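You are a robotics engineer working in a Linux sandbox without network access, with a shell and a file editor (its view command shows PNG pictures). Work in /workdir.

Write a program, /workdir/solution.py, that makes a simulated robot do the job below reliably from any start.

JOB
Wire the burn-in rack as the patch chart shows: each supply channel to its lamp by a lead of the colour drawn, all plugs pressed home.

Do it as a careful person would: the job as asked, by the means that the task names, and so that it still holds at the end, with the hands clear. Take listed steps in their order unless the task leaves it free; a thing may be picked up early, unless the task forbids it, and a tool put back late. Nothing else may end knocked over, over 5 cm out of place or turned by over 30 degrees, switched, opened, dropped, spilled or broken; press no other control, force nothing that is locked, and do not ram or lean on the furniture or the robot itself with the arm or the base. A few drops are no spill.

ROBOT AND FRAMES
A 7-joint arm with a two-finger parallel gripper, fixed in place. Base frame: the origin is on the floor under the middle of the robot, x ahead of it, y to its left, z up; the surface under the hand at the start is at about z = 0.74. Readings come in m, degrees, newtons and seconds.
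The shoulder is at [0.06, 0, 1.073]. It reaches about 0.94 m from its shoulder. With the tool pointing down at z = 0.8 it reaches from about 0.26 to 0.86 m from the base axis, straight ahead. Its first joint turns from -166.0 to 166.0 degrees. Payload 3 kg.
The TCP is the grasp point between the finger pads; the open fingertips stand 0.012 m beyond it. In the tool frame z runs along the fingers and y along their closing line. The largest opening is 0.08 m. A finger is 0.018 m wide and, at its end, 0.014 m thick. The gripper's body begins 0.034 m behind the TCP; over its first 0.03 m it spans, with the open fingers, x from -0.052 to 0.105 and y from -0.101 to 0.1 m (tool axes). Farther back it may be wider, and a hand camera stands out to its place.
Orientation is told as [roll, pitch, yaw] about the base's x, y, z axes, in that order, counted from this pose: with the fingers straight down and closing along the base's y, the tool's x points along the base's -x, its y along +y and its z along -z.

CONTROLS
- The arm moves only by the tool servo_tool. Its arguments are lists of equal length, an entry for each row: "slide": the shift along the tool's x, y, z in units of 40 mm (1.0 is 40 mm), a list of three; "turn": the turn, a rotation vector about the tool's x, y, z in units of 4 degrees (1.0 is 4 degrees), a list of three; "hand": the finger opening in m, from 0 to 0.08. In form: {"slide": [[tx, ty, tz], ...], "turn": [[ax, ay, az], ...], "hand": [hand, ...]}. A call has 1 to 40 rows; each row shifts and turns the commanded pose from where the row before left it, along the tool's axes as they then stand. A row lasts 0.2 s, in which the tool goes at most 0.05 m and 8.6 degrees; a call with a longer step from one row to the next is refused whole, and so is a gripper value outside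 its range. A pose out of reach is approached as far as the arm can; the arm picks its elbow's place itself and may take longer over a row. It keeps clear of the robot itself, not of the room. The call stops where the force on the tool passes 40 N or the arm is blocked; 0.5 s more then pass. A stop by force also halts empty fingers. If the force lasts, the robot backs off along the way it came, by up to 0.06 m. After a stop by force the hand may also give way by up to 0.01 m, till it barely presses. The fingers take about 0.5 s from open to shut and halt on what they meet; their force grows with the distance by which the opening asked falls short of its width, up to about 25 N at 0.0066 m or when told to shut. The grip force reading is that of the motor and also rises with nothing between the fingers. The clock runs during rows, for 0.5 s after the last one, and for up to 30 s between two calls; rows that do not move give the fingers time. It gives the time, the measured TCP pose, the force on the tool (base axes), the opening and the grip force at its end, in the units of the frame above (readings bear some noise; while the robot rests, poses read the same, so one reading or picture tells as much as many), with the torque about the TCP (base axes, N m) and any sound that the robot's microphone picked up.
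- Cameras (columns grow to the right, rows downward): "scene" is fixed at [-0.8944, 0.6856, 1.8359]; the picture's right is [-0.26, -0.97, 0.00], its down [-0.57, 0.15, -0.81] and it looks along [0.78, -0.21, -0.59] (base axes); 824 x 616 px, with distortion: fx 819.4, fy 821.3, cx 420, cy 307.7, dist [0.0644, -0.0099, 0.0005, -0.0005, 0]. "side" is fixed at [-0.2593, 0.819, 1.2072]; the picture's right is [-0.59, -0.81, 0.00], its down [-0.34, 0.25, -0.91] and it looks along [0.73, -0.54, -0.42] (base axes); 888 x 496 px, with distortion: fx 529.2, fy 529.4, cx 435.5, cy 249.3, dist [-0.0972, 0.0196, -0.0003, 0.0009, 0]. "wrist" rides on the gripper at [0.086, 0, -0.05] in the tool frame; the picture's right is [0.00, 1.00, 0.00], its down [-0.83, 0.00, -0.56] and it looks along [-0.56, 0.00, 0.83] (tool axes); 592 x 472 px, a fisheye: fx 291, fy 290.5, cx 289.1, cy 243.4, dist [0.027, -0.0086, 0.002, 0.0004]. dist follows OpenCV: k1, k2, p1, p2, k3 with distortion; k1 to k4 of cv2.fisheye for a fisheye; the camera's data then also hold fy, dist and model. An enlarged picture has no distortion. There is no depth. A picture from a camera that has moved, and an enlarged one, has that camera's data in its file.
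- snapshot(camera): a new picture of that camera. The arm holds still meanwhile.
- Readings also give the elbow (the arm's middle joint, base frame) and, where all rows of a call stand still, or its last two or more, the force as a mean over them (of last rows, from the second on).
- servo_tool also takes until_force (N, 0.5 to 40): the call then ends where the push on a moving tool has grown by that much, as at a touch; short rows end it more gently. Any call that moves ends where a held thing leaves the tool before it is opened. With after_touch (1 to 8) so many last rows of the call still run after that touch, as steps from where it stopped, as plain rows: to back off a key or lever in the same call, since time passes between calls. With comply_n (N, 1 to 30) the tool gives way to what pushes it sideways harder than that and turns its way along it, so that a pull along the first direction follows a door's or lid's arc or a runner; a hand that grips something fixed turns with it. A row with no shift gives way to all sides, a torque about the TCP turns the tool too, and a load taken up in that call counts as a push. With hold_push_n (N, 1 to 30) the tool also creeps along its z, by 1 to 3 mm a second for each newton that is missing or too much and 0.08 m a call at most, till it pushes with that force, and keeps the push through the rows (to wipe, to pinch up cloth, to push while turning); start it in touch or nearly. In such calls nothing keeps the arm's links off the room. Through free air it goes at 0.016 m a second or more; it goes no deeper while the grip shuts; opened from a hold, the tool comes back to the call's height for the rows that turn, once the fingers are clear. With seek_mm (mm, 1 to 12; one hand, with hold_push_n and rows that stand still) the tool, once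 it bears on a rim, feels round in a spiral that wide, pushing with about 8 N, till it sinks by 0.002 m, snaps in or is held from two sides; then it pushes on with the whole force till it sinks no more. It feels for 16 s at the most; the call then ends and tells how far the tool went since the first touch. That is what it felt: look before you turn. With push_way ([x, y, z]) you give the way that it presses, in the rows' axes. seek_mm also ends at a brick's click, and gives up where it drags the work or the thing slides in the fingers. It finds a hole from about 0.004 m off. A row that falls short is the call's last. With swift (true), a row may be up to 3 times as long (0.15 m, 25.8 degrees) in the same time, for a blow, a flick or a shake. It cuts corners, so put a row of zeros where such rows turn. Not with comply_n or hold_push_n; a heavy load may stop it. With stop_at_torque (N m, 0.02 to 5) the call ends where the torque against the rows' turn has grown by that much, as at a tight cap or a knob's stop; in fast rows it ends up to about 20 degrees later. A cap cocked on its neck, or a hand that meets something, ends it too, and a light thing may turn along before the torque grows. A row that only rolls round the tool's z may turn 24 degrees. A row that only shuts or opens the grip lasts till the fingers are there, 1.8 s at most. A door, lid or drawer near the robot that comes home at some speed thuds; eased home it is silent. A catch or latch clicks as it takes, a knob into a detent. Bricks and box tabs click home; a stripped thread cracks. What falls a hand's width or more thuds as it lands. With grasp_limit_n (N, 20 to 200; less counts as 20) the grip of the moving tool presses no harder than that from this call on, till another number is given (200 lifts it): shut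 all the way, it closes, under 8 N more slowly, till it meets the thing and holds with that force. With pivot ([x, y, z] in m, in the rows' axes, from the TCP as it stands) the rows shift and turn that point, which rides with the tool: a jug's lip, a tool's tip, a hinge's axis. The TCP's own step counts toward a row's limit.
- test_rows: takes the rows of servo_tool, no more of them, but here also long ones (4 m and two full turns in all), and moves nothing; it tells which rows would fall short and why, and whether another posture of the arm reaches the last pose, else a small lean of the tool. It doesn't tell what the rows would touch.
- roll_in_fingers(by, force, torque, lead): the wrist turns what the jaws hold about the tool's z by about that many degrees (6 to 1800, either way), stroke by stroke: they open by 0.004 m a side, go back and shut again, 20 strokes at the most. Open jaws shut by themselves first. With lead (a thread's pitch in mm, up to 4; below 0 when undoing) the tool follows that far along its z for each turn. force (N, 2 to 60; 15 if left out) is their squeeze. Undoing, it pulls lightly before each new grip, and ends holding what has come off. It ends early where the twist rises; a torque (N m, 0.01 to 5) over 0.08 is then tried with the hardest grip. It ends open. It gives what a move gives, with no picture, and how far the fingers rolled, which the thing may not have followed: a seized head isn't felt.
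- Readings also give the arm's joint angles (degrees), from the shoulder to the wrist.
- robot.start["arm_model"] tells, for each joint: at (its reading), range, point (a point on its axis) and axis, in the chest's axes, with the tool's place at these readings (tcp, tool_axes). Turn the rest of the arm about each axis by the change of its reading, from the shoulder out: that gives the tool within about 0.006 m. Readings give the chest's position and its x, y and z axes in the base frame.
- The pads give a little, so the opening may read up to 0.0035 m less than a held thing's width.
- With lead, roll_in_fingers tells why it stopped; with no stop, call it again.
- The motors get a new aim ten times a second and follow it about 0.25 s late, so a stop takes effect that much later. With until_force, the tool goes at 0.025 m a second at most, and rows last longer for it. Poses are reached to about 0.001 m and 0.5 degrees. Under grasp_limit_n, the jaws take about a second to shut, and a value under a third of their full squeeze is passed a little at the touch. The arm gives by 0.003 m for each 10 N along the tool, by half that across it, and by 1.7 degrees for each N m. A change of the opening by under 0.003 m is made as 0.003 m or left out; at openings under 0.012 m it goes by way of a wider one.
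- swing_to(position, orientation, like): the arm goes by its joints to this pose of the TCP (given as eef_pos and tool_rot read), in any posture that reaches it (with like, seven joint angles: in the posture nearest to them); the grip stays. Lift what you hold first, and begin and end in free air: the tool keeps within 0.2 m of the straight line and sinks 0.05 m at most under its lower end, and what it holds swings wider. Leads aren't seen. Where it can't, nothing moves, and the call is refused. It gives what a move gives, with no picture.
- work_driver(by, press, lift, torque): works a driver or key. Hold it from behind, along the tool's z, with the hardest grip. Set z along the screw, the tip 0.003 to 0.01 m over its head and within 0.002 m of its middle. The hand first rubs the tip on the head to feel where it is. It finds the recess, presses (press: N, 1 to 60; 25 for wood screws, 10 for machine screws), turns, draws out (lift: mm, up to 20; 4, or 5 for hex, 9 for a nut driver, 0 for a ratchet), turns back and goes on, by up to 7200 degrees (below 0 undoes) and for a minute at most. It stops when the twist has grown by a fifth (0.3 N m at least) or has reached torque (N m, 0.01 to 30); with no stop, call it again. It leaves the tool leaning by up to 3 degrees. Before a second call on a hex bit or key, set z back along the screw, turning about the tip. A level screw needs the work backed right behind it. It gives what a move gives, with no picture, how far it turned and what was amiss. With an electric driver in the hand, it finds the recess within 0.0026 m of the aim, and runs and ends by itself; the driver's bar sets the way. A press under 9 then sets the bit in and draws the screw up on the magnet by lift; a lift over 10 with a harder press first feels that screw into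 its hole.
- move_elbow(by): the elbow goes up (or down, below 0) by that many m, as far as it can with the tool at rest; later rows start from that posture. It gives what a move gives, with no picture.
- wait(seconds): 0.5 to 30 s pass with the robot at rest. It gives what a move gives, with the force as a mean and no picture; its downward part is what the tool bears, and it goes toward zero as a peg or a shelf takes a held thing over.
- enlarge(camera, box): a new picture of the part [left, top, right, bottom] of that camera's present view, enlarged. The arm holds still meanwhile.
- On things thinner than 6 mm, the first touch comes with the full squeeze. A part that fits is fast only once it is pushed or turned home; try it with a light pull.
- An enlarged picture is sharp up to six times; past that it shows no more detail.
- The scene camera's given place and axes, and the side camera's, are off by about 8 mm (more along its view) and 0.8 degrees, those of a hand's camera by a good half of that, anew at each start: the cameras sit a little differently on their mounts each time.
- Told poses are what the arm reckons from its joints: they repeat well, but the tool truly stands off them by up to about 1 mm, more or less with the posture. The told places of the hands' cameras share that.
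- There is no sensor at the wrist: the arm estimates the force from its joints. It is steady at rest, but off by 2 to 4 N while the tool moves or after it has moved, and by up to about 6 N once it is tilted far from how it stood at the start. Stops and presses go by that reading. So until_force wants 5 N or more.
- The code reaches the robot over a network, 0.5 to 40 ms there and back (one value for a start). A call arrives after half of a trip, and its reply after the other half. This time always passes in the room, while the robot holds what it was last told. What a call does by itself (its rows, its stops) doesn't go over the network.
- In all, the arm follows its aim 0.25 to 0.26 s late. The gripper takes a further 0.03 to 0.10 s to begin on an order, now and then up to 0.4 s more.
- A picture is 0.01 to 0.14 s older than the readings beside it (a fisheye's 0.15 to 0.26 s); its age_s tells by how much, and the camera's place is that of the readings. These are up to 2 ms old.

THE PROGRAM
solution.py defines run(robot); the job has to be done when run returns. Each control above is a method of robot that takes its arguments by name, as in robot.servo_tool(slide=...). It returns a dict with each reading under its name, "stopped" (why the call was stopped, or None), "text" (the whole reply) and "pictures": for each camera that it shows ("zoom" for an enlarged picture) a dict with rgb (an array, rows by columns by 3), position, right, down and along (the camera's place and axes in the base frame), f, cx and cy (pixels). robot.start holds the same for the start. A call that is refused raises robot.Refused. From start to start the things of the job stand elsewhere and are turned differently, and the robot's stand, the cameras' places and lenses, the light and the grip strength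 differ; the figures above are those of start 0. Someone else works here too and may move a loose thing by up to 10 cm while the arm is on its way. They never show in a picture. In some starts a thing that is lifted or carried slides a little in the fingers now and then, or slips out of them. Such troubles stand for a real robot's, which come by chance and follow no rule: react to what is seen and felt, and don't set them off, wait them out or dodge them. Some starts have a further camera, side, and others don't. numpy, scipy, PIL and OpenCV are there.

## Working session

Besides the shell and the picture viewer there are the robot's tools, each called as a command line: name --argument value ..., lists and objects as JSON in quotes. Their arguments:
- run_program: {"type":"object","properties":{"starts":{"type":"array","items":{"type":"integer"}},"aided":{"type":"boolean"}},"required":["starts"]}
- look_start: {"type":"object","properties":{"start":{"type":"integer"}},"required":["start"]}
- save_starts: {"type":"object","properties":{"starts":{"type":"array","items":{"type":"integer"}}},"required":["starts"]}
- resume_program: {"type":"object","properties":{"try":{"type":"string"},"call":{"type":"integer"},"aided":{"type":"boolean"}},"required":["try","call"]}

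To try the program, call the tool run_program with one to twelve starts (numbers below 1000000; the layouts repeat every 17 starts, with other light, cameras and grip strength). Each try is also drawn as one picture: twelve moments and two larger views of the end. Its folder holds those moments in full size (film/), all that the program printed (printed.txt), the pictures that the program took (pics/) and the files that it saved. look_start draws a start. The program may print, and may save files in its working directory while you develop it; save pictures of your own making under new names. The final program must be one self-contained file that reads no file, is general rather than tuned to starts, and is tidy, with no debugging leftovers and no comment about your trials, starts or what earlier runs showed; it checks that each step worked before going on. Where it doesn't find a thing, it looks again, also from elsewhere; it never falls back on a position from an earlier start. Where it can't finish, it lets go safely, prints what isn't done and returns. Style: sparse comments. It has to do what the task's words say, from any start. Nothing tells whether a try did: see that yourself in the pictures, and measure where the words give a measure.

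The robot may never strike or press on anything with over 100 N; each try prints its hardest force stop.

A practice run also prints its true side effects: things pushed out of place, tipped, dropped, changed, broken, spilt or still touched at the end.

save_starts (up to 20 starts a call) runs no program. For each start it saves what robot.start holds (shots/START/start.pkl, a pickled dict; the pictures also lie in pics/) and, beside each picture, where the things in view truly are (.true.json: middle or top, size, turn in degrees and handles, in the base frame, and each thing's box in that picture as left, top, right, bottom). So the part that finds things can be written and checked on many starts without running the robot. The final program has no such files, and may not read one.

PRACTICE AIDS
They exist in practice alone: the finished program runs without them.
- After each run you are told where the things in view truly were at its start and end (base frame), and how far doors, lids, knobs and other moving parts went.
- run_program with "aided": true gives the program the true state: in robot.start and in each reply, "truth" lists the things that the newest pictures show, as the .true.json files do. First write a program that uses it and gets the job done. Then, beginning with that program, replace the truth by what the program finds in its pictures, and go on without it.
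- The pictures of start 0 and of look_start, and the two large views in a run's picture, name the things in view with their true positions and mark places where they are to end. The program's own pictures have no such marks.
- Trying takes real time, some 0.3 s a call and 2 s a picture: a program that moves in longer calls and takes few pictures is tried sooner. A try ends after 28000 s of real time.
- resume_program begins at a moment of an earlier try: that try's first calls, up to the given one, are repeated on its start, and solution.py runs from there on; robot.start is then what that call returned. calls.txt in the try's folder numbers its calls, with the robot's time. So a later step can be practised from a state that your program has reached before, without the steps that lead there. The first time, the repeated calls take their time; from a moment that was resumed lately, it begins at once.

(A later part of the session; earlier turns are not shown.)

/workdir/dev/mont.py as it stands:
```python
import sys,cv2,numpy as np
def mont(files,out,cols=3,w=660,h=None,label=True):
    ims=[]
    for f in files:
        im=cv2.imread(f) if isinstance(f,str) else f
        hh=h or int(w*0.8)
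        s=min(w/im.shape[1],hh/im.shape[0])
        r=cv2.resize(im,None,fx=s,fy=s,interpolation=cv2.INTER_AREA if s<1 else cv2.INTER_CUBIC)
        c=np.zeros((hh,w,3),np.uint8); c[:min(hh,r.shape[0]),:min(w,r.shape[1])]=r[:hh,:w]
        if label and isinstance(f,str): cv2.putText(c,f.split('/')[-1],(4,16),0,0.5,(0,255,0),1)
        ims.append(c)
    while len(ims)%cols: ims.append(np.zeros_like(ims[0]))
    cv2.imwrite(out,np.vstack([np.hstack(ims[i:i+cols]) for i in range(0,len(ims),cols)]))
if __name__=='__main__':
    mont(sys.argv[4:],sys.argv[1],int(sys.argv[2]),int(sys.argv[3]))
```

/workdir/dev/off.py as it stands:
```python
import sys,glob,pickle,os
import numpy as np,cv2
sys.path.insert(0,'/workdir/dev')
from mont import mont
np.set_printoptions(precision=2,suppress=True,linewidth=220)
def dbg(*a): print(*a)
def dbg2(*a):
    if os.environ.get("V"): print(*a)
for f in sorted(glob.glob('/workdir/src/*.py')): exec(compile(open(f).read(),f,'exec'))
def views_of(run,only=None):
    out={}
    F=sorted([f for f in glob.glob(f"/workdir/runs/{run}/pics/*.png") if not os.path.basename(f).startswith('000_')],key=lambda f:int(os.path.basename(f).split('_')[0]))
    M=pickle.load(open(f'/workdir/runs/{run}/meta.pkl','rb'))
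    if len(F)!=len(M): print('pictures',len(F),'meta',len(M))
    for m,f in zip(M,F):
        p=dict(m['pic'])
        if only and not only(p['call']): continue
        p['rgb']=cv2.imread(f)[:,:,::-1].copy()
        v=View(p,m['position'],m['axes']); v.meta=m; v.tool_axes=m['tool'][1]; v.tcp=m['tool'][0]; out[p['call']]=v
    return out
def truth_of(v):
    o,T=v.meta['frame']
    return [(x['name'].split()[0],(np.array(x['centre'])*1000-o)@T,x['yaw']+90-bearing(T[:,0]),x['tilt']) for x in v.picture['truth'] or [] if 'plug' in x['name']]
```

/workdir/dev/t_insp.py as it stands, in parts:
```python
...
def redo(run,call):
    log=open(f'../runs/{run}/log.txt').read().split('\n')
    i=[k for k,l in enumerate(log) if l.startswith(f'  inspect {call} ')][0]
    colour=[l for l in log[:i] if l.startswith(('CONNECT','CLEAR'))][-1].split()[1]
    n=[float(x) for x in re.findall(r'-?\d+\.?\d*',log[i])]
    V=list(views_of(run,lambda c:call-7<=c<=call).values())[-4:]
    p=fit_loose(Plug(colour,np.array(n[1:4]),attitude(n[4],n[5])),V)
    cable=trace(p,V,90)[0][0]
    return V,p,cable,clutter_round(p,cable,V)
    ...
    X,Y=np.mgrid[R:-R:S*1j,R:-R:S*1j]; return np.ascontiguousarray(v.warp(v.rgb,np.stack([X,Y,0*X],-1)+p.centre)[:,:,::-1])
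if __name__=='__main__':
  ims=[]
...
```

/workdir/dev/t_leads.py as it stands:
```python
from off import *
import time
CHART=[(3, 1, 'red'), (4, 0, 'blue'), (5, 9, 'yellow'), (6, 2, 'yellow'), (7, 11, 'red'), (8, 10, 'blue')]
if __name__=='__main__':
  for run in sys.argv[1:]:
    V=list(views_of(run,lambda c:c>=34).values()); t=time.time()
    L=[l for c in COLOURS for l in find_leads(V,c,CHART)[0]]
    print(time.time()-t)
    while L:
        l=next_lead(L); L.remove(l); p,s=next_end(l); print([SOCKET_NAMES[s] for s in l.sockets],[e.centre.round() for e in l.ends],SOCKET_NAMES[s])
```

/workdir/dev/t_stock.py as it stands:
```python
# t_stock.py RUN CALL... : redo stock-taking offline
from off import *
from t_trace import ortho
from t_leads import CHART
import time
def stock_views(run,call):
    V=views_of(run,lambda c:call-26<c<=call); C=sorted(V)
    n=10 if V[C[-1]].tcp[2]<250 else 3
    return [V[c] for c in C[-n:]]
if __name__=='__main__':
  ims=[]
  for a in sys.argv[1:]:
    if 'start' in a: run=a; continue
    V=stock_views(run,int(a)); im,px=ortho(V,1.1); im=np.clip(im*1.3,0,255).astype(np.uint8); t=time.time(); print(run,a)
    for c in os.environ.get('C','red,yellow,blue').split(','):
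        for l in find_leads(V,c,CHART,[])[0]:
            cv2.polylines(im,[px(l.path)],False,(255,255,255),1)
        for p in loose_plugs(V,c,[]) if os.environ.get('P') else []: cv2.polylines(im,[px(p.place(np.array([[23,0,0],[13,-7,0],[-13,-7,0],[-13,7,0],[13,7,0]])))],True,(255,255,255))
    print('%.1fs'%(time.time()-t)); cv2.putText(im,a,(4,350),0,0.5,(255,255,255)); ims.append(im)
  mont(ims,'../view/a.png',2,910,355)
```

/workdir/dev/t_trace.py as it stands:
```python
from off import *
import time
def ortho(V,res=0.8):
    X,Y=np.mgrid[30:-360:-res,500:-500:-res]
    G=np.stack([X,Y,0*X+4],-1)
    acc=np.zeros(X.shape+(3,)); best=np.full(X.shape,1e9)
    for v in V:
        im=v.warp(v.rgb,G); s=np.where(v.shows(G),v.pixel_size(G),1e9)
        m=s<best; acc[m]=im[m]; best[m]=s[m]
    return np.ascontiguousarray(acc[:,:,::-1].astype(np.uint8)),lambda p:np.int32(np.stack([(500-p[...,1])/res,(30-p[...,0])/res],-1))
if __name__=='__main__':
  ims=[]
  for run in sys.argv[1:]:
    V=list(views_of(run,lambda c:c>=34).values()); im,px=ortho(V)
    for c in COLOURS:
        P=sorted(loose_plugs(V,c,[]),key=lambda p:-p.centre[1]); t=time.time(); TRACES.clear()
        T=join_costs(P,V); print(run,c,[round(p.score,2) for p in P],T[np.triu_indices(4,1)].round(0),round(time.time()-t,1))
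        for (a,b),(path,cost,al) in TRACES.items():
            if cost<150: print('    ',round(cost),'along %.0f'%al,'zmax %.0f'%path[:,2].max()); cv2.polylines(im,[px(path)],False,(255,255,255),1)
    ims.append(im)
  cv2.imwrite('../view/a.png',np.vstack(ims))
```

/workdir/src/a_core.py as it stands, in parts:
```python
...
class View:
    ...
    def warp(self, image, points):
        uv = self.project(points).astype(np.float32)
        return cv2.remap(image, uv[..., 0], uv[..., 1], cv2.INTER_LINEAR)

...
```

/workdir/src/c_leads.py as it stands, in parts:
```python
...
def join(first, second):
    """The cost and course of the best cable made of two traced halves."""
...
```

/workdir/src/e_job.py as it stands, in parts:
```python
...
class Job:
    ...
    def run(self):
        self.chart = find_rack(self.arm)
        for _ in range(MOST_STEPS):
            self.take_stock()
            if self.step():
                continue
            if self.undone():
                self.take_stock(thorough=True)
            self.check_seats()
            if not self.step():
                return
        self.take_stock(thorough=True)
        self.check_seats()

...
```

```bash
cd /workdir; python3 dev/mont.py view/a.png 3 620 $(ls runs/011_start63/pics/*.png | sort -V | tail -7 | tr '\n' ' ') runs/011_start63/film/11_*.png $(ls runs/011_start66/pics/*wrist.png | sort -V | tail -2 | head -1)
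```

```text
(no output)
```

View /workdir/view/a.png

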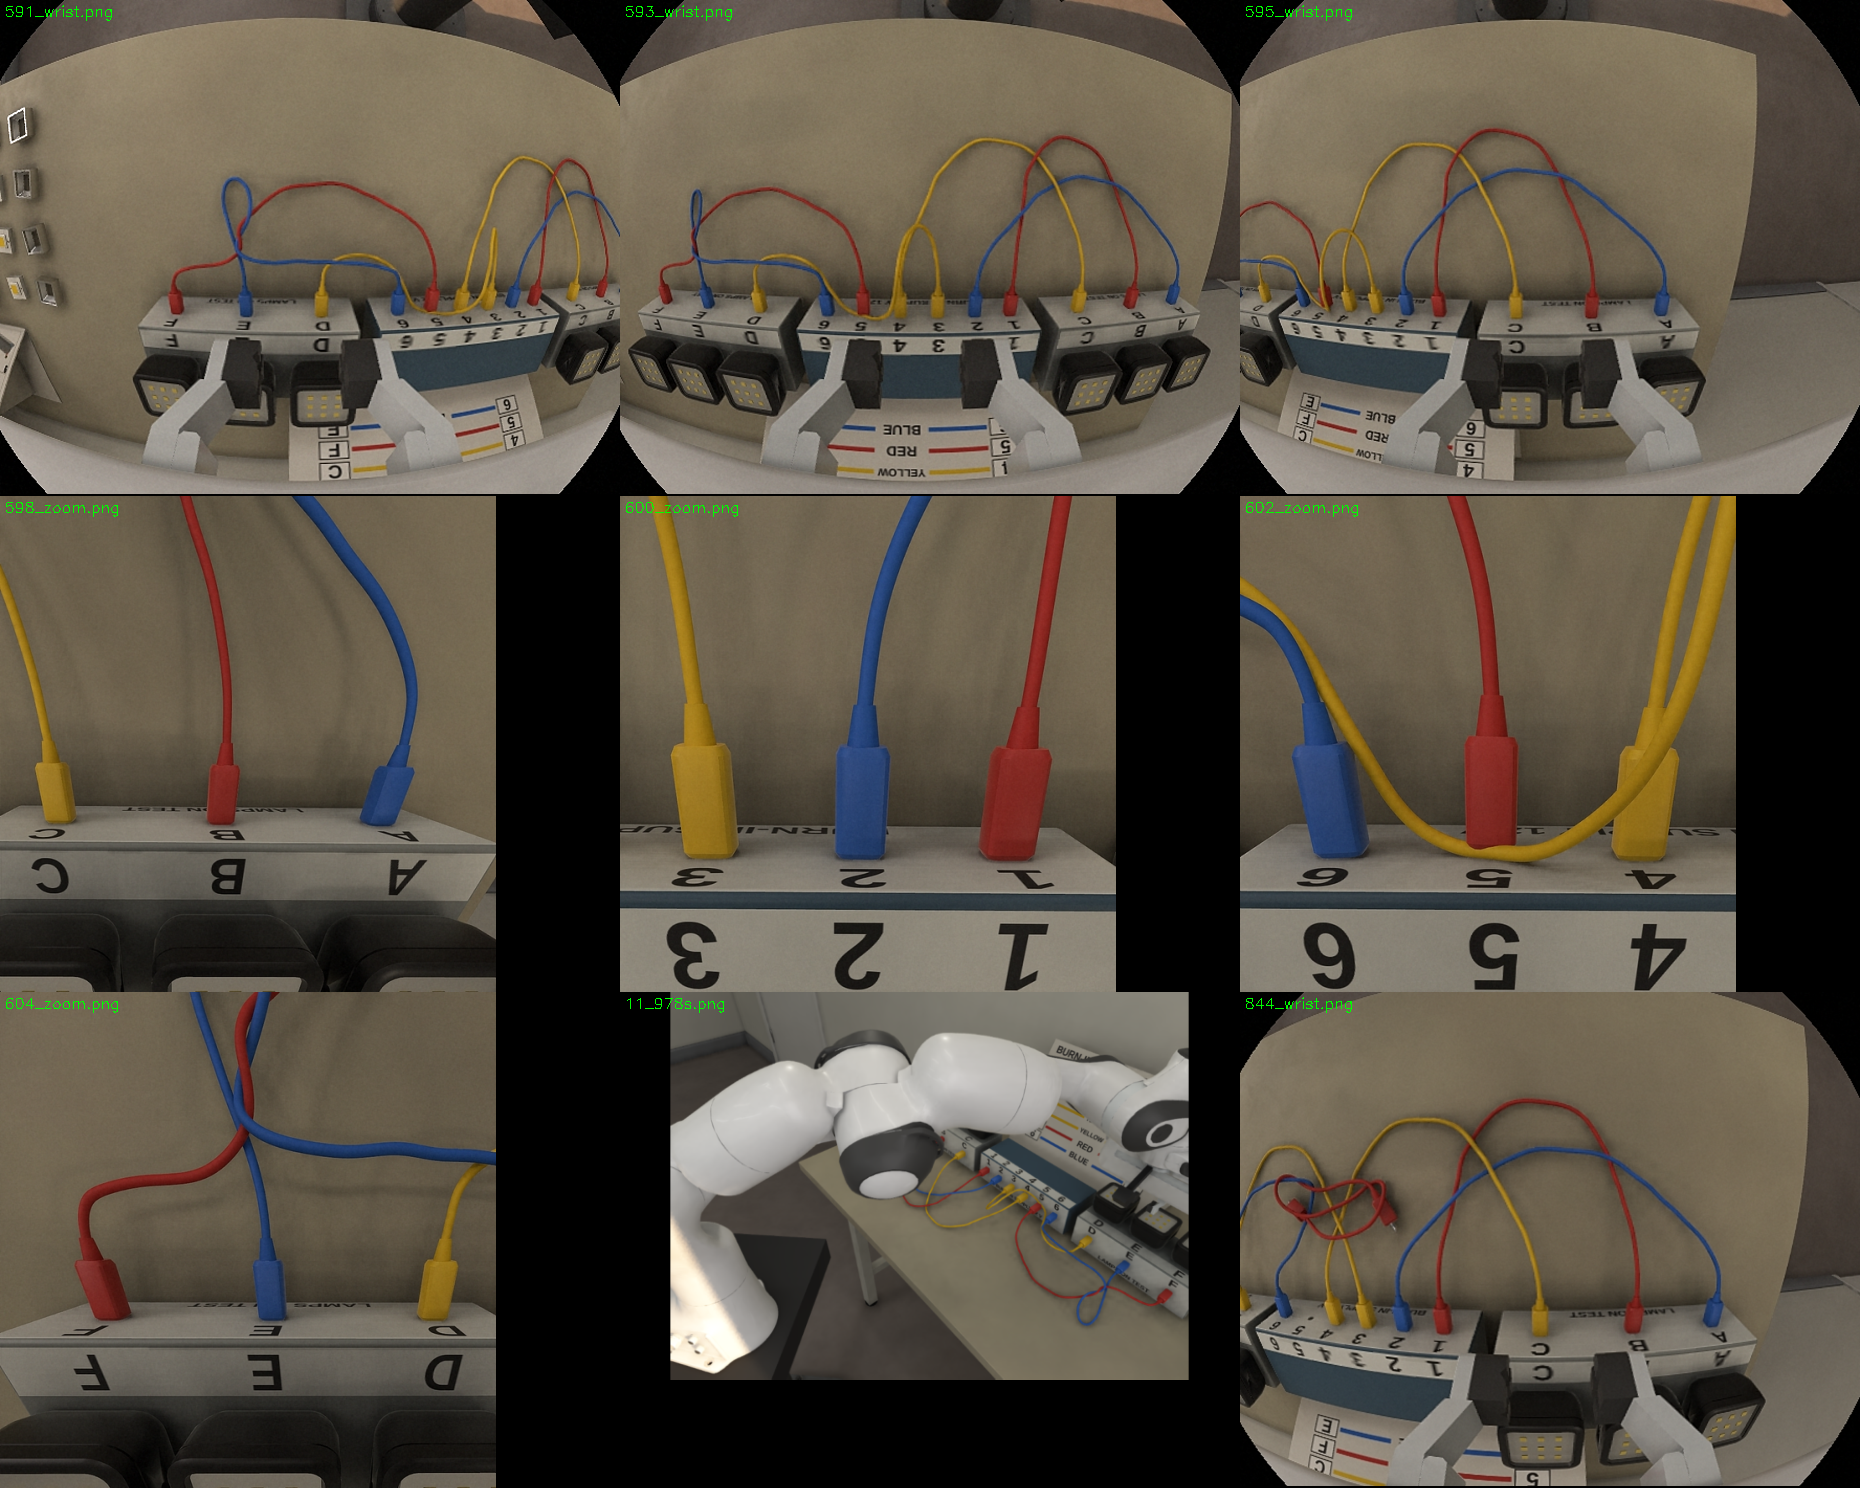

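```bash
cd /workdir/dev; cat > t_seq.py <<'E'
# t_seq.py RUN Y0 Y1 CALL0 CALL1 : orthos of the stock-takings between two calls
from off import *
from t_stock import stock_views
ims=[]; a=sys.argv[1:]
while a:
    run,y0,y1,c0,c1=a[0],*map(int,a[1:5]); a=a[5:]
    log=open(f'../runs/{run}/log.txt').read().split('\n')
    for i,l in enumerate(log):
        if l.startswith('STOCK') and 'thorough' not in l and c0<=int(l.split()[1])<=c1:
            c=int(l.split()[1]); V=list(views_of(run,lambda k:c-6<k<=c).values())
            v=min(V,key=lambda v:abs(v.tcp[1]-(y0+y1)/2))
            X,Y=np.mgrid[20:-345:-1.0,y0:y1:-1.0]
            im=np.clip(v.warp(v.rgb,np.stack([X,Y,0*X+15],-1))[:,:,::-1]*1.35,0,255).astype(np.uint8).copy()
            nxt=next((m for m in log[i:] if m.startswith(('CONNECT','PRESS','CLEAR','SEATS'))),'').split()
            cv2.putText(im,'%s %d %s'%(run[9:],c,' '.join(nxt[:2]+nxt[-3:-2])),(4,355),0,0.5,(255,255,255)); ims.append(im)
mont(ims,'../view/a.png',4,480,365)
E
python3 t_seq.py 011_start63 60 -420 90 125 011_start63 60 -420 310 410 011_start66 60 -420 310 480 011_start67 60 -420 280 440
```

```text
(no output)
```

View /workdir/view/a.png

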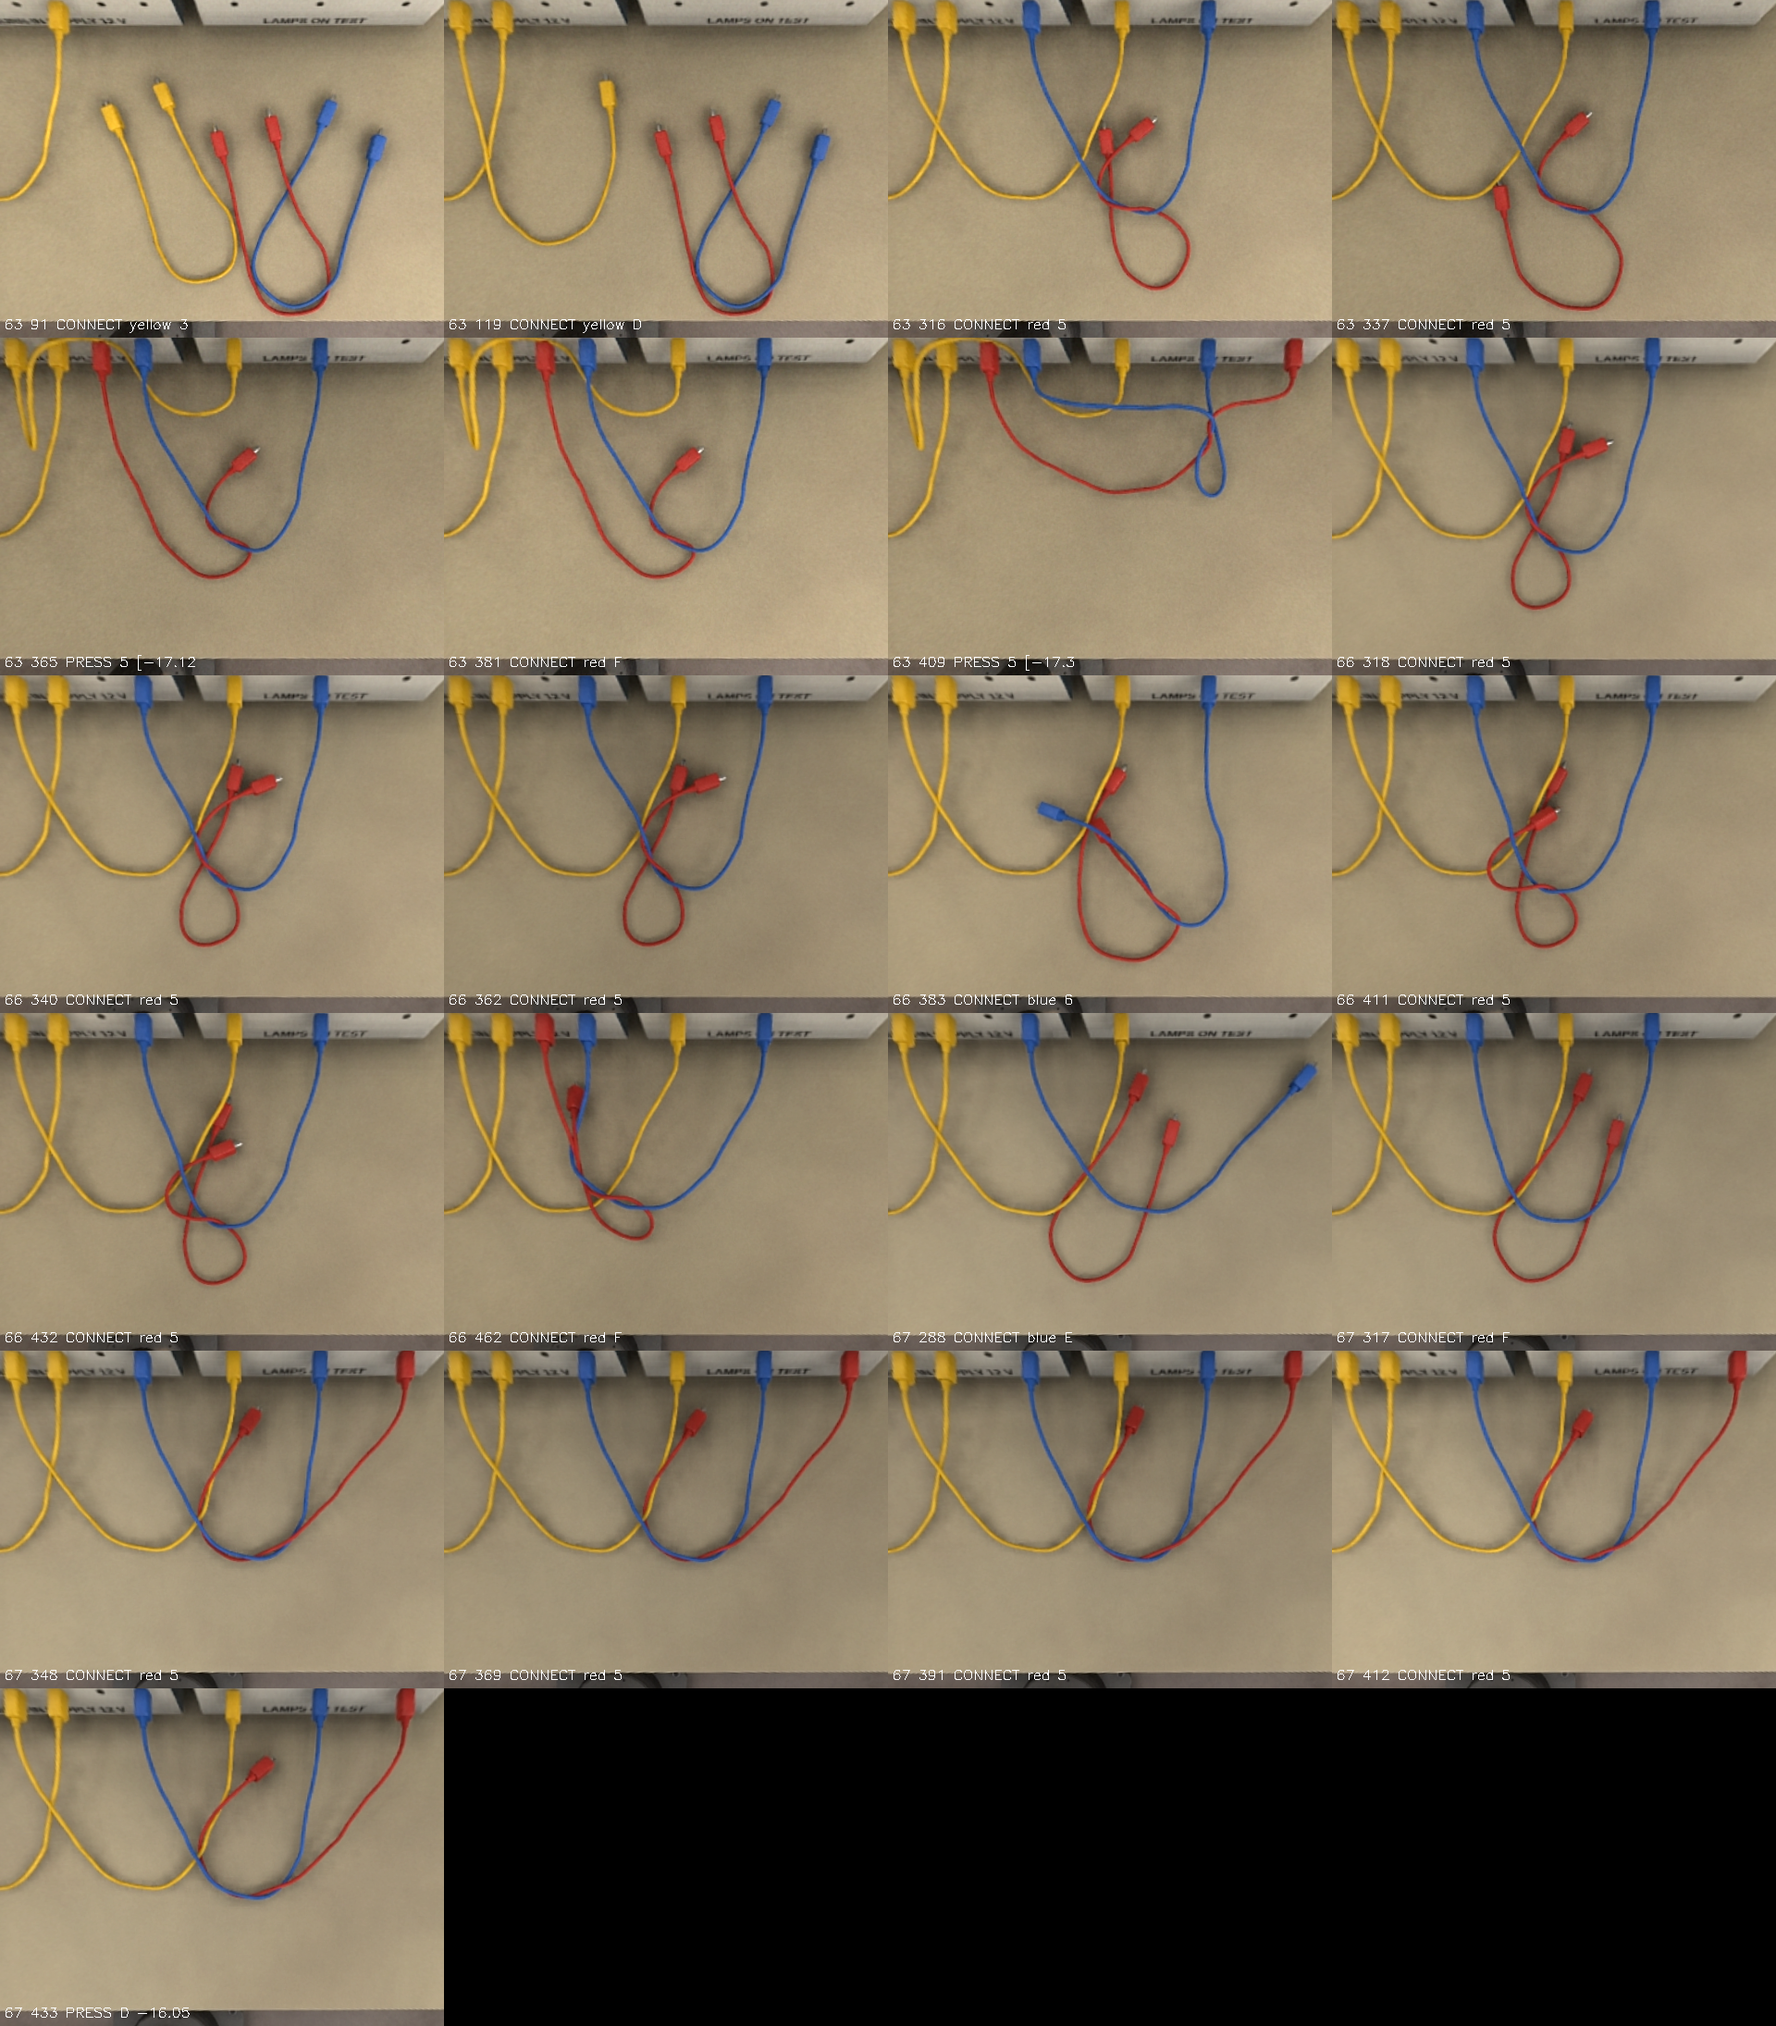

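```bash
cd /workdir/dev; cat > t_init.py <<'E'
from off import *
RUNS={0:'008_start0',1:'007_start1',2:'008_start2',3:'010_start54',4:'010_start55',5:'010_start56',6:'008_start6',7:'010_start58',8:'010_start59',9:'010_start60',10:'007_start10',11:'011_start62',12:'011_start63',13:'011_start64',14:'011_start65',15:'011_start66',16:'011_start67'}
def first_views(run):
    log=open(f'../runs/{run}/log.txt').read().split('\n')
    c=int(next(l for l in log if l.startswith('STOCK')).split()[1])
    return list(views_of(run,lambda k:c-6<k<=c).values())
def ortho3(V,s=1.0):
    X,Y=np.mgrid[10:-345:-s,450:-450:-s]; P=np.stack([X,Y,0*X+3],-1)
    k=np.argmin([np.abs(Y-v.tcp[1]) for v in V],0); im=np.zeros(X.shape+(3,),np.uint8)
    for i,v in enumerate(V): im[k==i]=v.warp(v.rgb,P)[k==i][:,::-1]
    return np.clip(im*(150/np.median(im)),0,255).astype(np.uint8)
if __name__=='__main__':
  ims=[]
  for k in map(int,sys.argv[1:]):
    im=ortho3(first_views(RUNS[k])); cv2.putText(im,str(k),(4,345),0,0.8,(0,0,0),2); ims.append(im)
  mont(ims,'../view/a.png',2,900,355)
E
python3 t_init.py 0 1 2 3 4 5 6 7 8 9; cp ../view/a.png ../view/b.png; python3 t_init.py 10 11 12 13 14 15 16
```

```text
(no output)
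```

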